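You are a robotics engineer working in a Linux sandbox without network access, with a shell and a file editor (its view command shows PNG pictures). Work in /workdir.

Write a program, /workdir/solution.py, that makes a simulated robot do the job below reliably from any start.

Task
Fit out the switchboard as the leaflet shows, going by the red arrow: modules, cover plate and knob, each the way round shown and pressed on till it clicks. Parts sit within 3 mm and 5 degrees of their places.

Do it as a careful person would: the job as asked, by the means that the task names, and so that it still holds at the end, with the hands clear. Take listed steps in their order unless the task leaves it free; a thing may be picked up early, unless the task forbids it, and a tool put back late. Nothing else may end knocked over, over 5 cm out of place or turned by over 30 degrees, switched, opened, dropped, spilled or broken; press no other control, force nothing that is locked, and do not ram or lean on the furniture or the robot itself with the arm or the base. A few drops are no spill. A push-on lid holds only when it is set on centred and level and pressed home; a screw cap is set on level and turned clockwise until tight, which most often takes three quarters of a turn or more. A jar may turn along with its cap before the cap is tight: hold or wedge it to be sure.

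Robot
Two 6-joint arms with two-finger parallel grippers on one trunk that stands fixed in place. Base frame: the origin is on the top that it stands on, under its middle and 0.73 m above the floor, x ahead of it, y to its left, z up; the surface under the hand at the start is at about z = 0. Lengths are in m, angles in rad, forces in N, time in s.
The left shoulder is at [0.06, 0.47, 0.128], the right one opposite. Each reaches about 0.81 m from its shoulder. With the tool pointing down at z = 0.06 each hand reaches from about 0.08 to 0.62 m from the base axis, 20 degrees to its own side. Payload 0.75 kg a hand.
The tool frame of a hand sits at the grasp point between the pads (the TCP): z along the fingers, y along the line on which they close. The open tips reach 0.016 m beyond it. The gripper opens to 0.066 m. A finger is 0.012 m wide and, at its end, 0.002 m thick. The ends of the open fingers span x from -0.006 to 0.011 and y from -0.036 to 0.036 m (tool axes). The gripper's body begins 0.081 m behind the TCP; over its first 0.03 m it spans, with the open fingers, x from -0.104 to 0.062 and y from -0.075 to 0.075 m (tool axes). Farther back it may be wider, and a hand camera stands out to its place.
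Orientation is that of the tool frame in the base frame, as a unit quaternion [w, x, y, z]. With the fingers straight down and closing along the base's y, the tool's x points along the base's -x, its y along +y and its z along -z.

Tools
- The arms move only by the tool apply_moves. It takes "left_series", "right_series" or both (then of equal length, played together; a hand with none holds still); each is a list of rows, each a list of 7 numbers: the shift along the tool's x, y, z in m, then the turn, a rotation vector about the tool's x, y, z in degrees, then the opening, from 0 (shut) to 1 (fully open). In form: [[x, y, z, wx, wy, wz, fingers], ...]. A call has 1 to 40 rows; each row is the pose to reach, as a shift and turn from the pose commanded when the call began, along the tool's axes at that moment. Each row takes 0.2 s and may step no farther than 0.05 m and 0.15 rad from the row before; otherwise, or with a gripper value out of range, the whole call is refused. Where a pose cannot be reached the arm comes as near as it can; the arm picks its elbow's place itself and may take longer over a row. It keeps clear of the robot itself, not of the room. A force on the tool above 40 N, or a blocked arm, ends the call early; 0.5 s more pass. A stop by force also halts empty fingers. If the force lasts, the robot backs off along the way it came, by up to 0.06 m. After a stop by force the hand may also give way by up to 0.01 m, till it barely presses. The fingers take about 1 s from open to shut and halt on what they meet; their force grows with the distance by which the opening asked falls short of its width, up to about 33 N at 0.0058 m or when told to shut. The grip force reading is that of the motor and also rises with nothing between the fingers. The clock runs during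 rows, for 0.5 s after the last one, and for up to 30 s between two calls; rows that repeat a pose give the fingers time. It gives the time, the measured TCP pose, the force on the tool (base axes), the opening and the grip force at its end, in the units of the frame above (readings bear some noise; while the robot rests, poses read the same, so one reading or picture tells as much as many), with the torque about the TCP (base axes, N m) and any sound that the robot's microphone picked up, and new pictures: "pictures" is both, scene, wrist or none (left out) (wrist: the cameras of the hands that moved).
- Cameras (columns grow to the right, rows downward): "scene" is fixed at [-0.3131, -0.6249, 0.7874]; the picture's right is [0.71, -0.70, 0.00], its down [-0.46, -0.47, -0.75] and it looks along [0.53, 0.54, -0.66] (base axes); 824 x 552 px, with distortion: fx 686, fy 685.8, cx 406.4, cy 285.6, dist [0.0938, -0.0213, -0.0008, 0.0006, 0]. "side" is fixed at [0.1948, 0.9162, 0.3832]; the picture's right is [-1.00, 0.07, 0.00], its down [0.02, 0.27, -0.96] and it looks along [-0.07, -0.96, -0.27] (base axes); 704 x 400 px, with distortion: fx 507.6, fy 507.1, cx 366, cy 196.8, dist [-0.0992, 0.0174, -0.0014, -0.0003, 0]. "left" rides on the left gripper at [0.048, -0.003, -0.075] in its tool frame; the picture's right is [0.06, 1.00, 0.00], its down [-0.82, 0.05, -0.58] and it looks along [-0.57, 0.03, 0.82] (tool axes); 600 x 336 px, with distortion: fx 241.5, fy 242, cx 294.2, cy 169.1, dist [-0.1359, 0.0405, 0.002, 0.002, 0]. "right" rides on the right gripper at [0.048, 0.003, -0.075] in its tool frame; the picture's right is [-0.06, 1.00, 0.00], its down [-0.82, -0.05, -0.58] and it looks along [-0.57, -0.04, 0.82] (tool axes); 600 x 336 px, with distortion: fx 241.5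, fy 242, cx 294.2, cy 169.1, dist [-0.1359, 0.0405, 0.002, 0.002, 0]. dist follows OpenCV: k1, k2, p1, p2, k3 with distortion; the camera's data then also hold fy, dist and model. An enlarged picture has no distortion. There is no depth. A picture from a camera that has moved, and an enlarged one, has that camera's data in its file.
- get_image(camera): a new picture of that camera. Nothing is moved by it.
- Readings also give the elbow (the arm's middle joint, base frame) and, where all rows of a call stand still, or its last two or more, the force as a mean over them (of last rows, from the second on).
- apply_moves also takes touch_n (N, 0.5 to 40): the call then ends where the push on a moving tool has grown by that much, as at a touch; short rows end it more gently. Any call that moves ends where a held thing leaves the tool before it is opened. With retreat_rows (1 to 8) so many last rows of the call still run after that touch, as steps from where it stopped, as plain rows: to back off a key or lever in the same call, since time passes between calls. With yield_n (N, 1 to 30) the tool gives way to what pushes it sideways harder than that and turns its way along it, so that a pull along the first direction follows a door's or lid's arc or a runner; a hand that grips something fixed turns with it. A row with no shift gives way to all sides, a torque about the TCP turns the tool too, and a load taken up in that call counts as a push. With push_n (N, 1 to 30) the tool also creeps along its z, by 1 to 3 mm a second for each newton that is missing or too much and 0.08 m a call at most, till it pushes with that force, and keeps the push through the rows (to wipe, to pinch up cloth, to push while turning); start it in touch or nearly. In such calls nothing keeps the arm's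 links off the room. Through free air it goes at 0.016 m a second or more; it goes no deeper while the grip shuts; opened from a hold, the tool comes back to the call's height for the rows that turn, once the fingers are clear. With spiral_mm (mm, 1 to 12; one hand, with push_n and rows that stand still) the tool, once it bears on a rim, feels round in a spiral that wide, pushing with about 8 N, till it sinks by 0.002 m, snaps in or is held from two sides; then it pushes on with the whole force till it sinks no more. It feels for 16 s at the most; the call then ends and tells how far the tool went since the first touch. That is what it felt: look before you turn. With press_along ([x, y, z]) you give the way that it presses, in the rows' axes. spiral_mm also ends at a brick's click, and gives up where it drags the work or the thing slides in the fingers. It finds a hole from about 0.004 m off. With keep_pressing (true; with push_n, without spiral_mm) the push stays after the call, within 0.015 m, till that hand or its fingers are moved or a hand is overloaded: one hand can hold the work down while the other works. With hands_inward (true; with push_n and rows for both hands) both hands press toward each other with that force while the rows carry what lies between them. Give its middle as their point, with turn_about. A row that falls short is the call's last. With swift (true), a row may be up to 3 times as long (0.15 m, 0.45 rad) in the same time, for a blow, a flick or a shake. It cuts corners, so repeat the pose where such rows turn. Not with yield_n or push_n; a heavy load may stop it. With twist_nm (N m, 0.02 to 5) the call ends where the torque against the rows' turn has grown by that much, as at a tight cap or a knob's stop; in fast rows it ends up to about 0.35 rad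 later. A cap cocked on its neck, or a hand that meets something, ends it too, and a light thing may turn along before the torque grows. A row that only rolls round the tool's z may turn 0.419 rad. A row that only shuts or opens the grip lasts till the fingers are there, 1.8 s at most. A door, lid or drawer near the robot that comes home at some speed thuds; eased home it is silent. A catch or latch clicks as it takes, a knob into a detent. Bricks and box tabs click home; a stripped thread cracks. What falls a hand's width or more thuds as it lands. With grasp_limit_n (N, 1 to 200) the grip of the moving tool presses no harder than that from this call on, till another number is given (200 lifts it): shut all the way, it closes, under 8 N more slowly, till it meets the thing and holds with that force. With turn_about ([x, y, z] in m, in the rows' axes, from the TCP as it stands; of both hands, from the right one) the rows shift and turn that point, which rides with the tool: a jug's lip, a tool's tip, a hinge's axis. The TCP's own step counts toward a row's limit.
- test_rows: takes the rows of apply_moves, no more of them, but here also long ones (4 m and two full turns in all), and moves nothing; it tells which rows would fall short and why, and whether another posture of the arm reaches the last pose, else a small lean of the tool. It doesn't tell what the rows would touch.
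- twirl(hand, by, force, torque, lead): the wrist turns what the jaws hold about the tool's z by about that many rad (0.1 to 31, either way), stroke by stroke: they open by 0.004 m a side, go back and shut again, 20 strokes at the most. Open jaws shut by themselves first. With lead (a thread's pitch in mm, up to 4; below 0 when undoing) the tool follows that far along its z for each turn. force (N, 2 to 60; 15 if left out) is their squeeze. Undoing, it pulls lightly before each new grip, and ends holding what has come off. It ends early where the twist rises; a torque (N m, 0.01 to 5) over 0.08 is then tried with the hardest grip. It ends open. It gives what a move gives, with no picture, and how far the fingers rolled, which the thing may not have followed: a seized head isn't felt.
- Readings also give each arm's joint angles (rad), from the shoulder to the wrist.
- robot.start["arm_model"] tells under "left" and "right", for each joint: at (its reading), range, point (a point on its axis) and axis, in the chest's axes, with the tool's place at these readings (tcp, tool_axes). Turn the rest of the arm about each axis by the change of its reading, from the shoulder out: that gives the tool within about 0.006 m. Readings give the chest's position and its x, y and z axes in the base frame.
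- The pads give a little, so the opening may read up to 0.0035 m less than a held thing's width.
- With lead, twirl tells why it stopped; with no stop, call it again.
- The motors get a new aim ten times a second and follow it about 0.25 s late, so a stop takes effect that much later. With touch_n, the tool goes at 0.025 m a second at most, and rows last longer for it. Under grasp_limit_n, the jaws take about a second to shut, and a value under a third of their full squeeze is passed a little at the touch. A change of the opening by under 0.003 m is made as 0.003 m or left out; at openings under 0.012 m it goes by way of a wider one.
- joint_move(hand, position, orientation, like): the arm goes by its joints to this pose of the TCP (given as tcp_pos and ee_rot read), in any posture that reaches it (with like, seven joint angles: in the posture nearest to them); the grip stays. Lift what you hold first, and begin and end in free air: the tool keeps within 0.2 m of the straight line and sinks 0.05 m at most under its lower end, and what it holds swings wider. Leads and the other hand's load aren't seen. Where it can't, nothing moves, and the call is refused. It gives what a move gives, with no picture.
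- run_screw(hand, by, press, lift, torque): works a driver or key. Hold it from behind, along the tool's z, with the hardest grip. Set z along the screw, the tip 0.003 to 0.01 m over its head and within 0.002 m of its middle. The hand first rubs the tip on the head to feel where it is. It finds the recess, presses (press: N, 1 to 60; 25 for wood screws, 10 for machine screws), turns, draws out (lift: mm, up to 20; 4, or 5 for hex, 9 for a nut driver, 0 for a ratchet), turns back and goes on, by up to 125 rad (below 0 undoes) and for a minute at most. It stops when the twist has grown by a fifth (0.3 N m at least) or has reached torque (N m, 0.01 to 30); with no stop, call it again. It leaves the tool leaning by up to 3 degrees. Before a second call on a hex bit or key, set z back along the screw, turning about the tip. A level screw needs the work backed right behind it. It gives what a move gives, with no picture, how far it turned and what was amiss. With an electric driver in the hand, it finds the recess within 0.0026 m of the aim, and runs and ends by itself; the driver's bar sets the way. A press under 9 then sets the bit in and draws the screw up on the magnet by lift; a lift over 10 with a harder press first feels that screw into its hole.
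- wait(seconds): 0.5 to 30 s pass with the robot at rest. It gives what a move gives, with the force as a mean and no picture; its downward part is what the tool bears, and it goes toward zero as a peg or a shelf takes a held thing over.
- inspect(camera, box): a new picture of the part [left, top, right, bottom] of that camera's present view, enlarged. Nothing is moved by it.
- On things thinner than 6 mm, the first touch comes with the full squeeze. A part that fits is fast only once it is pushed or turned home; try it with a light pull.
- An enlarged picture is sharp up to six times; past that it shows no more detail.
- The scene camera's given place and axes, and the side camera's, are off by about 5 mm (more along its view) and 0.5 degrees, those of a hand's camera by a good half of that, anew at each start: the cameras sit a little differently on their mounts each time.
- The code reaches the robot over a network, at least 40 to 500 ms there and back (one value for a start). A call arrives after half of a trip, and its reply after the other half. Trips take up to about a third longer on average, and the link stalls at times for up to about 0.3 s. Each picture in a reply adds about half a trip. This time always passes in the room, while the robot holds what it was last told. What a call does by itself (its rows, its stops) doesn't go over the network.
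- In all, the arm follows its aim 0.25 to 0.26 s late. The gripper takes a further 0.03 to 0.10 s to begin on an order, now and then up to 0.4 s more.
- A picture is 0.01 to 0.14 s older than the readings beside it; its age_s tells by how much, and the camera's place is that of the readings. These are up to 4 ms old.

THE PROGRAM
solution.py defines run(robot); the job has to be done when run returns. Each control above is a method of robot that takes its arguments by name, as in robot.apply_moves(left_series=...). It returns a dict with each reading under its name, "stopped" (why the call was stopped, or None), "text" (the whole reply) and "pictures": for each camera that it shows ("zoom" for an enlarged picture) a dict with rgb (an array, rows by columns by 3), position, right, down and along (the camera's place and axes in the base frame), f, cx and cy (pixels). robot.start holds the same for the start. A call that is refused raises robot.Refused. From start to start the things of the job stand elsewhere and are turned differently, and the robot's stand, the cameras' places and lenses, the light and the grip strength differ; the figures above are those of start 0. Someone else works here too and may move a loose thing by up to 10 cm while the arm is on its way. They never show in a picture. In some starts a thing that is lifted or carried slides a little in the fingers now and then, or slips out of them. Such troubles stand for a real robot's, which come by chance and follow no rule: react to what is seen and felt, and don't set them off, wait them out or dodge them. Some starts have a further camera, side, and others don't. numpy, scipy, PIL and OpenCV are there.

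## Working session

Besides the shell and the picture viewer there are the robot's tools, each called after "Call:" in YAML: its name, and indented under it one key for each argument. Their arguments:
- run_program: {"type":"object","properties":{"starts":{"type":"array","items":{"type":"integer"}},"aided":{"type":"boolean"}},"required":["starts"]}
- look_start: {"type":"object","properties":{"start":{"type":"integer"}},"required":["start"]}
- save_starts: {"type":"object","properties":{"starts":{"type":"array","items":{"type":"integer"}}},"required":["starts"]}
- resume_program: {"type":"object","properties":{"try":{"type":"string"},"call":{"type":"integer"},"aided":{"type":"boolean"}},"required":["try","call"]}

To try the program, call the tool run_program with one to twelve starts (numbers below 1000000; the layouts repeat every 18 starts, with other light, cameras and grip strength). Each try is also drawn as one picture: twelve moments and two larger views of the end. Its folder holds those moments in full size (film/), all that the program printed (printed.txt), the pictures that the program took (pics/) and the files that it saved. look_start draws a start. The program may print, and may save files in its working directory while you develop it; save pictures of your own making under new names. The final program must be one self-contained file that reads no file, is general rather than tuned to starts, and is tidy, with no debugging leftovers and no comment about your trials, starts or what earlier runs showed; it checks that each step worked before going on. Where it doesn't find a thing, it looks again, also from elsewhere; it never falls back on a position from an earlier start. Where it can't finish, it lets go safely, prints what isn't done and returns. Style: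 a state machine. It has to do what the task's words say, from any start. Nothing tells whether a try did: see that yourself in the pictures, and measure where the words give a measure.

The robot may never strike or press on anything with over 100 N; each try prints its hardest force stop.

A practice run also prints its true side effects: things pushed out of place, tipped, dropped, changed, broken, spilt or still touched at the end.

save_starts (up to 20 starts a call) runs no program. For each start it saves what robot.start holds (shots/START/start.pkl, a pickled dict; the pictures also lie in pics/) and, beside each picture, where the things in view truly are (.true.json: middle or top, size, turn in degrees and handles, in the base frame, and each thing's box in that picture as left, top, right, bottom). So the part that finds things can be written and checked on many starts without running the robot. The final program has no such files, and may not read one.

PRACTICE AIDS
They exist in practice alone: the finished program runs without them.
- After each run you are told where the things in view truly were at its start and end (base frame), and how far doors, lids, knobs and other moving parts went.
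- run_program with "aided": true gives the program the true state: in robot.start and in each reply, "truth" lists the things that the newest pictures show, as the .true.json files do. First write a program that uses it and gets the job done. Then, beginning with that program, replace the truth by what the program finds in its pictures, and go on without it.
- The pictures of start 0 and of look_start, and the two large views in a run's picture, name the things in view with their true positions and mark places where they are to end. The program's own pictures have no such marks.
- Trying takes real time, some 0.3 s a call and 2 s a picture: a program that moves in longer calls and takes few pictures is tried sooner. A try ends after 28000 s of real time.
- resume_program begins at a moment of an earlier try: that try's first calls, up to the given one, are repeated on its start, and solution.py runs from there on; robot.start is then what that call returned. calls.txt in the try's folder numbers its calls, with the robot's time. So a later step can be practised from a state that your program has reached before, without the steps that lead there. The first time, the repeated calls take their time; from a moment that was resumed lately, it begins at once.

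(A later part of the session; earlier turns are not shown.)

View /workdir/pics/v.png

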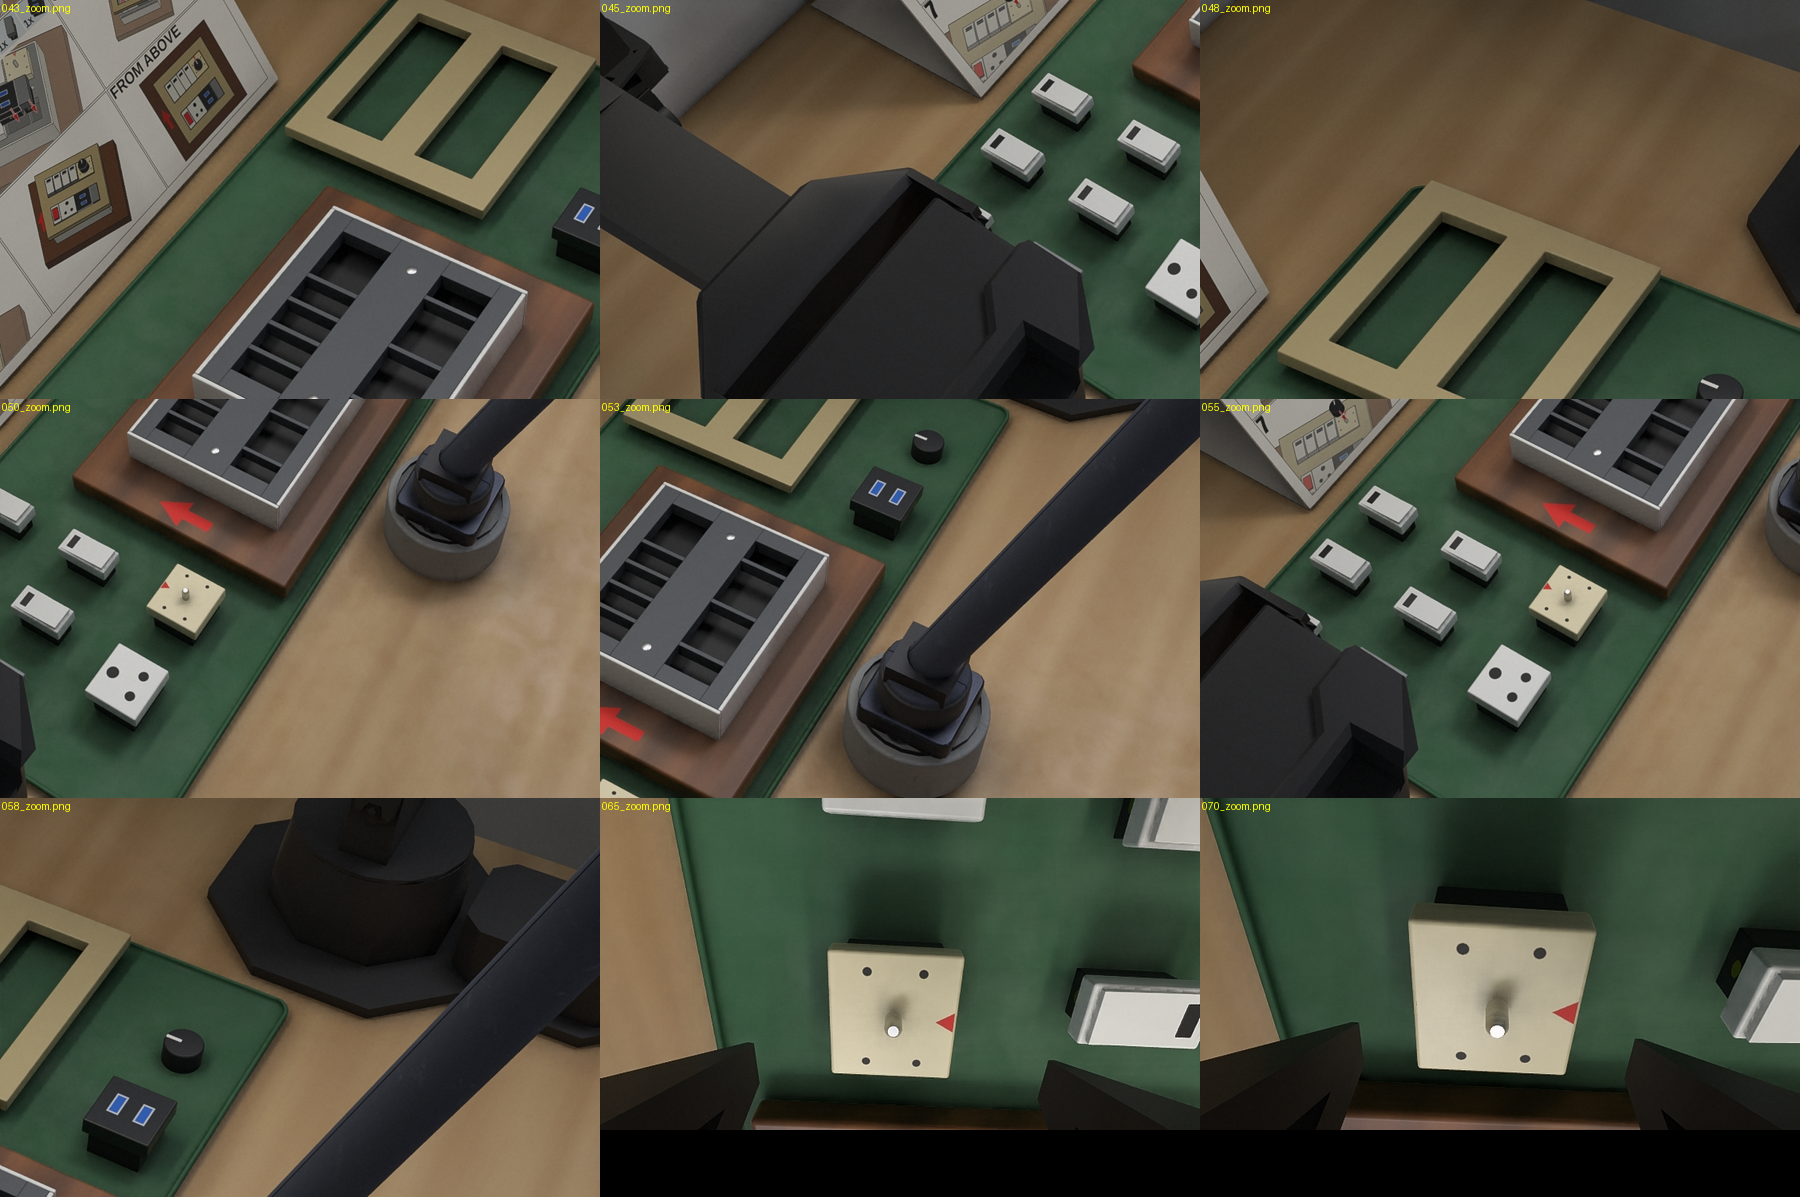

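```bash
cd /workdir; wc -l src/*; cat src/h_job.py
```

```text
  111 src/a_geometry.py
  109 src/b_shapes.py
  252 src/c_vision.py
  141 src/d_parts.py
  279 src/e_arm.py
  158 src/f_search.py
  222 src/g_plan.py
  679 src/h_job.py
 1951 total


# --------------------------------------------------------------------- job

@dataclass(eq=False)
class Step:
    """A part of the leaflet: its seat on the base, how far above that it enters, and how deep it is led in."""
    kind: str
    seat: np.ndarray
    entry: float
    led: float


def leaflet_steps():
    steps = [Step(kind, shift(x * MM, y * MM, HEAD * MM), BODY * MM, 12 * MM) for kind, x, y, _ in slots()]
    regulator = next(step.seat for step in steps if step.kind == "regulator")
    return steps + [Step("plate", shift(z=10 * MM), HEAD * MM, 4 * MM),
                    Step("knob", regulator @ shift(z=16.5 * MM), (SHAFT - 0.5) * MM, 7 * MM)]


SYMMETRIC = ("indicator", "charger", "blank", "plate")
TRAY = 4 * MM
CLEARANCE = 125 * MM
FEELERS = ((0, 0), (0, 0), (0.5, 0), (-0.5, 0), (0, 0.5), (0, -0.5), (1, 0), (-1, 0), (0, 1), (0, -1))
FAR_PATCHES = list(itertools.product((0.29, 0.05), (0.12, -0.12, 0.36, -0.36)))
INNER_PATCHES = [(x, y) for y in (0.24, 0.08, 0.4) for x in (0.16, 0.32, 0.0)]
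OUTER_PATCHES = [(x, y) for y in (0.08, 0.24, 0.4) for x in (0.48, -0.14)] + [(x, 0.56) for x in (0.16, 0.32, 0.48)]
MOST_SETBACKS, MOST_ROUNDS = 10, 40


def frame_of(part, margin):
    """Points around a part, for a picture of it."""
    return around(part.pose @ shift(*part.shape.middle), (part.shape.high - part.shape.low) / 2 / MM + margin)


def patch(place, half):
    """The corners of a level square."""
    return around(shift(*place), (half / MM, half / MM, 0))


class Job:
    """The state machine. Each state is a method that returns the next one."""

    def __init__(self, robot):
        self.robot = Listener(robot)
        self.arms = [Arm(self.robot, side) for side in ("left", "right")]
        self.scene = Picture(robot.start["pictures"]["scene"])
        self.steps = leaflet_steps()
        self.assembly = base_shape()
        self.base = self.part = self.move = self.trouble = None
        self.loose, self.fitted, self.ghosts, self.agenda, self.fixtures = [], [], [], [], list(MAST)
        self.floor = TRAY
        self.setbacks = self.rounds = self.pops = 0

    # --- what is where

    @property
    def step(self):
        return self.steps[0]

    def seats(self):
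        seat = self.base @ self.step.seat
        return [seat, seat @ spin(EZ, np.pi)] if self.step.kind in SYMMETRIC else [seat]

    def obstacles(self, without=None):
        boxes = self.fixtures + [part_box(part) for part in self.loose if part is not without]
        if self.base is not None:
            boxes += [box(self.base, low / MM, high / MM) for low, high in self.assembly.boxes]
        return boxes

    def over_base(self, point, margin=0.0):
        return bool((np.abs(move(inv(self.base), point)[:2]) < np.add((0.125, 0.105), margin)).all())

    def candidates(self):
        return [part for part in self.loose if part.kind == self.step.kind]

    def missing(self):
        return Counter(step.kind for step in self.steps) - Counter(part.kind for part in self.loose)

    def holds(self):
        return self.arm.opening == 0 and self.arm.width > 10 * MM

    def planner(self, arm):
        return Planner(arm, self.seats(), self.obstacles(self.part), self.floor - TRAY)

    # --- moving

    def use(self, arm):
        if arm is not self.arm:
            self.park()
            self.arm = arm

    def park(self):
        self.travel(pose(DOWN, np.r_[self.arm.pivots[0, :2] + (0.32, 0), 0.2]))

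    def free(self, start, end):
        """How much room the hand has on the way between two poses."""
        arm, obstacles = self.arm, self.obstacles(self.part)
        first, last = arm.posture(start), arm.posture(end)
        if first is None or last is None:
            return -1
        path = [nudge(T, arm.error) for T in arm.path(first, last, np.linspace(0, 1, 12))]
        postures = [arm.posture(T) for T in path]
        if any(joints is None for joints in postures) or np.abs(np.diff(postures, axis=0)).max() > 1.5:
            return -1
        return min(room(T, arm.width, obstacles, self.floor) for T in path)

    def raised(self, T):
        """A pose over T at the height for travelling, which leans less if need be."""
        top = moved(T, max(0, self.floor + CLEARANCE - T[2, 3]) * EZ)
        poses = [plumbed(top, angle * DEG) for angle in (0, 15, 30, 60)]
        return next((P for P in poses if self.arm.posture(P) is not None), top)

    def route(self, start, T):
        """The poses on the way to T: up, across and down. Where it is tight, the hand turns over the middle."""
        if norm(gap(start, T)[:2]) < 0.06 and norm(gap(start, T)[3:]) < 1 and self.free(start, T) > 1:
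            return [T]
        first, last = self.raised(start), self.raised(T)
        hubs = [self.raised(moved(P, (0.25 - P[0, 3]) * EX)) for P in (first, last)]
        best, most = None, -np.inf
        for via in ([], hubs[:1], hubs[1:], hubs):
            route = [first, *via, last]
            clear = min(self.free(a, b) for a, b in zip(route, route[1:]))
            if clear > most:
                best, most = route, clear
            if clear > 1.5:
                break
        return best + [T]

    def travel(self, T, speed=0.2):
        at = self.arm.pose
        for stop in self.route(at, T):
            if norm(gap(at, stop)) > 1 * MM:
                self.arm.go(stop, speed if abs(stop[2, 3] - at[2, 3]) < 0.02 else 0.6 * speed)
            at = stop

    def back_off(self):
        """Draws the hand back from what it is at."""
        arm = self.arm
        up = moved(arm.pose, 0.04 * EZ)
        for T in (up if self.holds() else arm.pose @ shift(z=-0.04), up, plumbed(up, 10 * DEG)):
            if arm.clears_robot([T]):
                arm.go(T, 0.06)
                return

    def overlook(self, point, height, yaws=(), size=0.0):
        """Brings the camera over a thing of that size, with the open fingertips at that height above it."""
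        arm, obstacles = self.arm, self.obstacles()
        side = np.sign(arm.pivots[0, 1]) * np.pi / 2
        for back, yaw in itertools.product((0.15, 0.5, 0.9), (*yaws, -side, 0, np.pi, side)):
            hand = pose(rot(EZ * yaw) @ DOWN, point + height * EZ) @ shift(back * height + max(0, size - 0.05))
            if room(hand, FULL_WIDTH, obstacles, self.floor) > 1 and arm.posture(hand) is not None and (
                    arm.clears_robot(self.route(arm.pose, hand))):
                arm.opening = FULL_WIDTH
                self.travel(hand)
                arm.drive(arm.order)
                return True
        return False

    def hand_on(self, T):
        """The upright hand with its fingertips at a place on the base, closing along the arrow."""
        hands = [pose(rot(EZ * (heading(self.base[:3, 0]) + turn)) @ DOWN, T[:3, 3]) for turn in (0, np.pi)]
        return max(hands, key=lambda hand: hand[:3, 0] @ (self.arm.pivots[0] - T[:3, 3]))

    # --- looking

    def scene_view(self, points):
        return enlarge(self.robot, "scene", self.scene, points)

    def arms_near(self, point):
        return sorted(self.arms, key=lambda arm: norm(arm.pivots[0] - point))

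    def far_view(self, place, half):
        """A picture of a patch from the scene camera."""
        self.park()
        return self.scene_view(patch(place + 0.03 * EZ, half))

    def near_view(self, place, half):
        """A picture of a patch from the nearer hand, or None if that can't get over it."""
        self.use(self.arms_near(place)[0])
        return self.hand_view(place, half) if self.overlook(place, 0.2) else None

    def hand_view(self, place, half):
        """A picture of a patch from where the hand is. If the base is in it, the hand's error is learnt as well."""
        on_base = self.base is not None and self.over_base(place, 0.03)
        if on_base:
            with contextlib.suppress(BaseLost):
                self.fix()
        return self.arm.look(np.r_[patch(place, half), patch(place + on_base * 0.06 * EZ, half)])

    def base_views(self):
        """Pictures of the base and its surroundings from all sides."""
        view, middle = around(self.base @ shift(z=-0.02), (150, 130, 35)), self.base[:3, 3]
        hiding = [(SHAPES["plate"], self.seats()[0])] * (self.step.kind == "plate")
        self.park()
        pictures = [self.scene_view(around(self.base @ shift(z=-0.02), (180, 160, 35)))]
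        for yaw in np.sign(self.arm.pivots[0, 1]) * np.pi * np.array([-1, -0.5, 0]):
            if self.overlook(middle, 0.13, [yaw], 0.09):
                with contextlib.suppress(BaseLost):
                    self.fix(hiding)
                    pictures.append(self.arm.look(view))
        return pictures

    def fix(self, others=(), half=20 * MM, afresh=False):
        """Learns the hand's error from a picture of the base and of what is fitted to it."""
        arm = self.arm
        others = [*others, *((part.shape, part.pose) for part in self.loose if part.perched)]
        picture = arm.look(around(self.base, (150, 140, 0) if afresh else (90, 80, 0)))
        fit = find_again(picture, self.assembly, self.base, half, others)
        if afresh or fit.quality < 0.66:
            other = find_along_rows(picture, self.assembly, fit, others)
            fit = other if afresh or other.beats(fit, 0.1) else fit
        if fit.quality < (0.42 if norm(gap(self.base, fit.pose)[:3]) < 8 * MM else 0.58):
            raise BaseLost("the base is not where it was")
        arm.error = gap(arm.read_pose, self.base @ inv(fit.pose) @ arm.pose)

    def find(self, pictures, kind, place, half, rests, count, without=None, guesses=()):
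        """The parts of a kind in a patch that are not known yet, best first."""
        taken = [part.middle for part in self.loose if part is not without and part.kind != "plate"] + self.ghosts
        pictures = [picture.without(self.assembly, self.base) for picture in pictures]
        plain = kind == "knob" and len(rests) > 1
        fits = search(pictures, SHAPES["drum" if plain else kind], place, half, rests, count,
                      taken * (kind != "plate"), [(self.assembly, self.base)], guesses)
        parts = [Part(kind, way_round(pictures, fit.pose, (without or fit).pose) if plain else fit.pose, plain)
                 for fit in fits]
        return [part for part in parts
                if part.ground > self.floor - 25 * MM and distances([part.middle], self.fixtures)[0] > 2 * MM]

    def note(self, parts):
        """Adds these parts to the loose ones, as far as they are missing and lie where nothing else is known.

        One that turns up after a setback is the next to be looked at.
        """
        for part in parts:
            known = [other.middle for other in self.loose if "plate" not in (part.kind, other.kind)] + self.ghosts
            if part.kind in self.missing() and all(norm(part.middle - point) > 20 * MM for point in known):
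                self.loose.append(part)
                if self.setbacks and part.kind == self.step.kind:
                    self.part = part

    def scan(self, view, spot, half, how):
        """Looks in a patch for all the missing parts that stand upright, and for the next one in that attitude."""
        place = np.r_[spot, self.floor]
        picture = view(place, half + 0.015)
        wanted = [(kind, "upright") for kind in sorted(self.missing(), key=lambda kind: kind == "blank")]
        for kind, attitude in wanted + [(self.step.kind, how)] * (how != "upright"):
            if picture is not None and kind in self.missing():
                self.note(self.find([picture], kind, place + 12 * MM * EZ * (kind == "plate"), half,
                                    attitudes(kind, attitude), 6 if attitude == "upright" else 2))

    def scan_base(self, first):
        """Looks for the next part on the base and against it, beginning at a spot."""
        pictures, kind = self.base_views(), self.step.kind
        guesses = [] if kind in ("plate", "knob") else jammed(SHAPES[kind], self.seats()[0])
        grid = move(self.base, [(x, y, 0) for x in (-0.18, -0.06, 0.06, 0.18) for y in (-0.12, 0, 0.12)])[:, :2]
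        for spot in [first, *sorted(grid, key=lambda spot: norm(spot - first))]:
            on_deck = self.over_base(np.r_[spot, 0], -0.02)
            for high in (on_deck, not on_deck)[:1 + (kind == "plate")]:
                place = np.r_[spot, self.base[2, 3] if high else self.floor + 15 * MM]
                for part in self.find(pictures, kind, place, 0.065, attitudes(kind, "anyhow"), 2, None,
                                      guesses if spot is first else ()):
                    part.perched = self.over_base(part.middle, 0.02)
                    self.note([part])
                if kind not in self.missing():
                    return

    def plan_search(self, dropped=None):
        """Lists where and how to look for parts: first where one was dropped, and the cheap ways before the others."""
        side = np.sign(self.arm.pivots[0, 1])
        near = [(x, way * y) for patches in (INNER_PATCHES, OUTER_PATCHES) for way in (side, -side) for x, y in patches]
        first, last = [], [(self.scan_base, self.base[:2, 3])]
        if dropped is not None:
            near.sort(key=lambda spot: norm(spot - dropped[:2]))
            first = [(self.scan, view, dropped[:2], 0.11, how)
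                     for how in ("fallen", "anyhow") for view in (self.near_view, self.far_view)]
            on_base, last = [(self.scan_base, dropped[:2])], []
            first = on_base + first if self.over_base(dropped, 0.05) else first + on_base
        self.agenda = [
            *first,
            *((self.scan, self.far_view, spot, 0.125, how) for how in ("upright", "fallen") for spot in FAR_PATCHES),
            *((self.scan, self.near_view, spot, 0.09, "fallen") for spot in near),
            *last, *((self.scan, self.near_view, spot, 0.09, "anyhow") for spot in near)]

    def check_hold(self):
        """Sees how the part lies in the fingers, in which it may slide and swing; returns the angle of its swing."""
        arm, part, before = self.arm, self.part, self.move.held
        if not self.holds():
            raise Trouble(f"the {part.kind} is not in the fingers")
        part.pose = arm.pose @ before
        picture, others = arm.look(frame_of(part, 12)), [(self.assembly, self.base)]
        fit = Fit([picture], part.shape, part.pose, stiffness(1, 0.3), SETTLE[-2:], others)
        slid = find_again(picture, part.shape, part.pose, 0, others)
        fit = slid if slid.beats(fit, 0.04) else fit
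        if fit.quality < 0.76:
            swung = best_fit(find_again(picture, part.shape, arm.pose @ spin(EY, angle * DEG) @ before, 10 * MM, others)
                             for angle in (0, 8, -8, 16, -16, 26, -26))
< truncated lines 308-351 >
...pot in FAR_PATCHES] + [
            (self.near_view, (x, way * y), 0.09) for x, y in sorted(INNER_PATCHES, key=norm) for way in (1, -1)]
        for view, spot, half in views:
            place = np.r_[spot, self.floor]
            picture = view(place, half + 0.105)
            fits = picture and search([picture], self.assembly, place, half, attitudes("base", "upright"))
            if fits:
                self.base = level(fits[0].pose)
                break
        else:
            raise BaseLost("the base is not to be seen")
        self.park()
        far = find_again(self.scene_view(around(self.base, (135, 115, 0))), self.assembly, self.base, 40 * MM)
        if far.quality > 0.6:
            self.base = level(far.pose)
        for arm in self.arms:
            self.use(arm)
            for height, size in ((0.15, 0.11), (0.08, 0)):
                if not self.overlook(self.base[:3, 3], height, (), size):
                    raise BaseLost("the base is out of reach")
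                self.fix(half=50 * MM if size else 20 * MM, afresh=size > 0)
            if arm is self.arms[0]:
                self.base = moved(self.base, -arm.error[:3])
                arm.error[:3] = 0
        self.floor = self.base[2, 3] - DECK_HEIGHT * MM
        if far.quality > 0.6:
            self.scene.pose = self.base @ inv(far.pose) @ self.scene.pose
        self.park()
        leaflet = find_leaflet(self.scene_view(around(self.base @ shift(0, 0.28, 0.07), (270, 110, 150))), self.base)
        if leaflet is not None:
            self.fixtures = MAST + [box(leaflet, (-213, -5, -200), (213, 305, 0))]
        else:
            foot = self.base @ shift(0, 0.17, -DECK_HEIGHT * MM) @ spin(EX, LEAFLET_SLOPE)
            self.fixtures = MAST + [box(foot, (-300, 0, -200), (300, 320, 0))]
        self.loose = []
        self.plan_search()
        while self.missing() and self.agenda[0][-1] == "upright":
            self.survey()
        return self.choose

    def survey(self):
        """Takes the next look that is on the agenda."""
        look, *where = self.agenda.pop(0)
        look(*where)
        return self.choose

    def choose(self):
        """Picks the next part, once all of its kind are found. One that is begun or lies on the base comes first."""
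        if self.robot.pops > self.pops and self.robot.caught < len(self.fitted):
            return self.secure
        if not self.steps:
            return self.finish
        if self.step.kind in self.missing() and self.agenda:
            return self.survey
        if not self.candidates():
            self.ghosts, self.setbacks = [], self.setbacks + 3
            self.plan_search()
            raise Trouble(f"no {self.step.kind} is to be seen")
        self.rounds += 1
        self.part = min(self.candidates(), key=lambda part: (
            not part.perched, part is not self.part, not upright(part.pose), norm(part.middle - self.base[:3, 3])))
        return self.approach if self.rounds < MOST_ROUNDS else self.give_up

    def approach(self):
        """Looks at the part from close by, and all around if it is not there."""
        part = self.part
        arms = self.arms_near(part.middle)[::-1 if part.refusals else 1]
        plans = ((arm, self.planner(arm).plan(part)) for arm in arms)
        arm, plan = next(((arm, plan) for arm, plan in plans if plan), (self.arms_near(part.middle)[0], None))
        self.use(arm)
        if part.perched:
            return self.grasp
        yaws = [heading((part.pose @ inv(plan.held))[:3, 1]) - np.pi / 2] if plan else []
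        standing = tilt(part.pose) < 5 * DEG
        rests = attitudes(part.kind, "upright") if standing else [part.pose] + attitudes(part.kind, "fallen")
        for height, half in ((0.065 + part.shape.reach / 4, 0.03), (0.2, 0.11)):
            if self.overlook(part.middle, height, yaws, part.shape.reach):
                place = np.r_[part.middle[:2], max(part.ground, self.floor - 2 * TRAY)]
                picture = self.hand_view(place, half + part.shape.reach)
                finds = self.find([picture], part.kind, place, half, rests, 4 if standing else 2, part)
                if finds:
                    part.pose, part.plain = finds[0].pose, finds[0].plain
                    if part.plain and upright(part.pose):
                        part.pose = level(part.pose)
                        return self.choose
                    return self.grasp if half < 0.1 else self.choose
        return self.dismiss

    def dismiss(self):
        """Strikes off a find that has gone. If it stood, it may have fallen over; else it was no such part."""
        part = self.part
        self.loose.remove(part)
        if upright(part.pose):
            self.agenda.insert(0, (self.scan, self.near_view, part.middle[:2], 0.09, "fallen"))
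        else:
            self.ghosts.append(part.middle)
        return self.choose

    def grasp(self):
        """Takes the part, in a way that lets it be seated or, failing that, be turned on the bench.

        After each two goes that came to nothing, one more of the best grips is passed over.
        """
        arm, part, offers = self.arm, self.part, itertools.count()

        def trued():
            return level(part.pose) if tilt(part.pose) < 4 * DEG and not part.perched else part.pose

        def hand(grip, back=0.0):
            return trued() @ inv(grip.held) @ shift(z=-back)

        def allowed(grip):
            way = self.route(arm.pose, hand(grip, 0.04)) + [hand(grip)]
            return arm.clears_robot(way) and next(offers) >= part.tries // 2

        grip = self.planner(arm).plan(Part(part.kind, trued(), part.plain), allowed)
        if grip is None:
            part.refusals += 1
            if part.refusals > 2:
                return self.dismiss
            raise Trouble(f"there is no way to take the {part.kind}")
        part.tries += 1
        arm.opening, planned = grip.opening, hand(grip)
        self.travel(hand(grip, 0.04))
        for back in (0.04, 0.02):
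            arm.settle(hand(grip, back), 3 * MM)
            picture = arm.look(frame_of(part, 12))
            fit = find_again(picture, part.shape, part.pose, 12 * MM, [(self.assembly, self.base)])
            if fit.quality < 0.5:
                return self.lose if part.perched else self.choose
            part.pose = way_round([picture], fit.pose, part.pose) if part.plain else fit.pose
            change = gap(planned, hand(grip))
            if norm(change[:3]) > 20 * MM or norm(change[3:]) > 12 * DEG or arm.posture(hand(grip)) is None:
                return self.grasp if part.tries % 3 else self.choose
        arm.settle(hand(grip), 1.2 * MM, 0.04)
        if norm(gap(arm.pose, hand(grip))[:3]) > 3.5 * MM:
            raise Trouble(f"the fingers do not get to the {part.kind}")
        if arm.touches:
            arm.lift(1.5 * MM, 0.02)
        arm.grip(0)
        self.move = grip
        if abs(arm.width + 1 * MM - grip.width) > 4 * MM:
            arm.grip(grip.opening)
            raise Trouble(f"the fingers missed the {part.kind}")
        arm.lift(20 * MM, 0.04)
        self.check_hold()
        part.perched, part.tries, part.refusals = False, 0, 0
        return self.insert if grip.seats else self.set_down

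    def let_go(self, opening):
        arm = self.arm
        arm.go(arm.pose, 0.02, learn=False)
        self.part.pose = arm.pose @ self.move.held
        arm.grip(opening)
        self.move = None

    def set_down(self):
        """Puts the held part on the bench."""
        arm, grip = self.arm, self.move

        def hand(height):
            return moved(grip.goal, height * MM * EZ) @ inv(grip.held)

        self.travel(hand(30), 0.15)
        if self.holds():
            with contextlib.suppress(Trouble):
                self.check_hold()
        if not self.holds():
            raise Trouble(f"the {self.part.kind} is not in the fingers")
        arm.settle(hand(16), 2 * MM)
        for height in range(12, -16, -3):
            arm.go(hand(height), 0.02, 2, learn=False)
            if arm.pose[2, 3] - hand(height)[2, 3] > 4 * MM or arm.touches:
                break
        self.let_go(grip.opening)
        self.back_off()
        return self.resume

    def insert(self):
        """Leads the held part into its place. Where it lands on the rim, it is lifted and aimed anew."""
        arm, step, part, grip = self.arm, self.step, self.part, self.move

        def hand(height, aside=(0, 0)):
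            return grip.goal @ shift(aside[0] * MM, aside[1] * MM, step.entry + height * MM) @ inv(grip.held)

        def miss():
            """Where the part's foot is, in mm from the mouth of its place."""
            foot = move(inv(grip.goal) @ arm.pose @ grip.held, part.shape.low[2] * EZ)
            return (foot - (step.entry + part.shape.low[2]) * EZ) / MM

        def look(half):
            self.check_hold()
            self.fix([(part.shape, part.pose)], half)

        self.travel(hand(25), 0.15)
        look(20 * MM)
        for attempt, aside in enumerate(np.multiply(FEELERS, 3 if part.kind == "plate" else 1)):
            arm.descend(hand(6 if attempt else 9), 0.5 if attempt else 1.0)
            if arm.touches:
                raise Trouble(f"something is in the way of the {part.kind}")
            look(0)
            for _ in range(3):
                arm.descend(hand(4), 0.6)
                if norm(miss()[:2]) < (0.9 if part.kind == "plate" else 0.6):
                    break
            arm.descend(hand(-4, aside))
            if miss()[2] > -2:
                arm.sink(hand(-6, aside))
            if miss()[2] < -2 and (part.kind != "plate" or self.check_hold() < 2 * DEG):
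                break
            arm.lift(12 * MM, 0.04)
            self.check_hold()
        else:
            raise Trouble(f"the {part.kind} does not go in")
        if step.led > 4 * MM:
            arm.sink(hand(-step.led / MM, miss()))
        self.let_go(grip.width + (4 if part.kind == "plate" else 7) * MM)
        arm.lift(20 * MM, 0.04)
        return self.press

    def press_on(self, step, off, most):
        """Presses on a part with growing force until it clicks; returns whether it did."""
        arm, clicks = self.arm, self.robot.clicks
        raised = {"switch": 2.4, "indicator": 3.1}.get(step.kind, 0) * MM
        top = self.hand_on(moved(self.base @ step.seat, off + raised * EZ))
        arm.grip(31 * MM if step.kind == "regulator" else 0)
        arm.descend(moved(top, 4 * MM * EZ), 0.8)
        for force in (2, 7, 12, 16, 20, 24, 27, 30):
            arm.push(top, force)
            if self.robot.clicks > clicks or force >= most or arm.force[2] > 33:
                break
        arm.push(top, 0)
        arm.lift(15 * MM, 0.05)
        return self.robot.clicks > clicks

    def press(self):
        """Presses the next part home, and sees that it sits. If it lies askew, it is taken up again."""
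        step, part = self.step, self.part
        clicked = self.robot.caught > len(self.fitted)
        for presses in range(4):
            seen = self.at_seat()
            if seen is None:
                print(f"the {step.kind} is not in its seat")
                return self.lose
            off = gap(self.base @ step.seat, seen)
            if norm(off[:2]) > 2.5 * MM or abs(off[5]) > (4.5 if clicked else 3) * DEG:
                break
            if off[2] < (2 if clicked else 0.6 if presses > 1 else -9) * MM:
                self.assembly.join(part.shape, step.seat[:3, 3], edges=step.kind != "plate")
                self.fitted.append(self.steps.pop(0))
                self.loose.remove(part)
                self.part, self.setbacks, self.rounds, self.ghosts = None, 0, 0, []
                self.plan_search()
                return self.choose
            if presses < 3:
                if step.kind == "plate":
                    self.hover(step)
                clicked |= self.press_on(step, off[:3], 30)
        part.pose, part.plain, part.perched = seen, False, True
        self.setbacks += 1
        return self.resume

    def secure(self):
        """Presses on each fitted part again, since one of them was heard to come loose."""
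        pops = self.robot.pops
        for step in reversed(self.fitted):
            self.hover(step)
            self.press_on(step, 0.5 * MM * EZ, 27 if step.kind == "plate" else 20)
        self.pops = pops
        return self.choose

    def lose(self):
        """Forgets where the part is, except for where to look first."""
        self.loose.remove(self.part)
        self.plan_search(self.part.middle)
        self.part, self.ghosts, self.setbacks = None, [], self.setbacks + 1
        return self.resume

    def recover(self):
        """Gets clear after a step that failed, and finds out where to go on."""
        arm, grip, part = self.arm, self.move, self.part
        self.setbacks += 1
        if self.setbacks > MOST_SETBACKS + 5:
            return self.stop
        if grip:
            part.pose = arm.pose @ grip.held
        arm.drive(arm.order)
        self.back_off()
        if grip and self.holds():
            planner = self.planner(arm)
            self.move = planner.set_aside(part, [grip]) or planner.lay_down(part, grip)
            return self.set_down
        self.move = None
        arm.grip(FULL_WIDTH)
        if part is None or part not in self.loose or isinstance(self.trouble, BaseLost):
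            return self.resume
        if upright(part.pose) and norm(gap(part.pose, self.seats()[0])[:2]) < 30 * MM and (grip or not part.perched):
            return self.press
        return self.lose if grip or part.perched else self.resume

    def resume(self):
        """Goes on with empty hands."""
        trouble, self.trouble = self.trouble, None
        if self.setbacks > MOST_SETBACKS:
            return self.give_up
        if self.base is None:
            return self.get_ready
        return self.find_base if isinstance(trouble, BaseLost) else self.choose

    def give_up(self):
        self.setbacks = max(self.setbacks, MOST_SETBACKS + 1)
        return self.finish

    def finish(self):
        self.arm.opening = FULL_WIDTH
        self.park()
        return self.stop

    def stop(self):
        """Ends the job. What is still held is lowered until it touches, and let go."""
        if self.move and self.holds():
            with contextlib.suppress(Trouble):
                self.arm.lift(self.floor - TRAY - self.part.ground, 0.02)
            with contextlib.suppress(Trouble):
                self.arm.grip(FULL_WIDTH)
                self.back_off()
        if self.steps:
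            print("not done:", ", ".join(step.kind for step in self.steps))


def run(robot):
    job = Job(robot)
    state = job.get_ready
    while state:
        try:
            state = state()
        except (Trouble, robot.Refused) as trouble:
            print(trouble)
            job.trouble, state = trouble, job.recover
```

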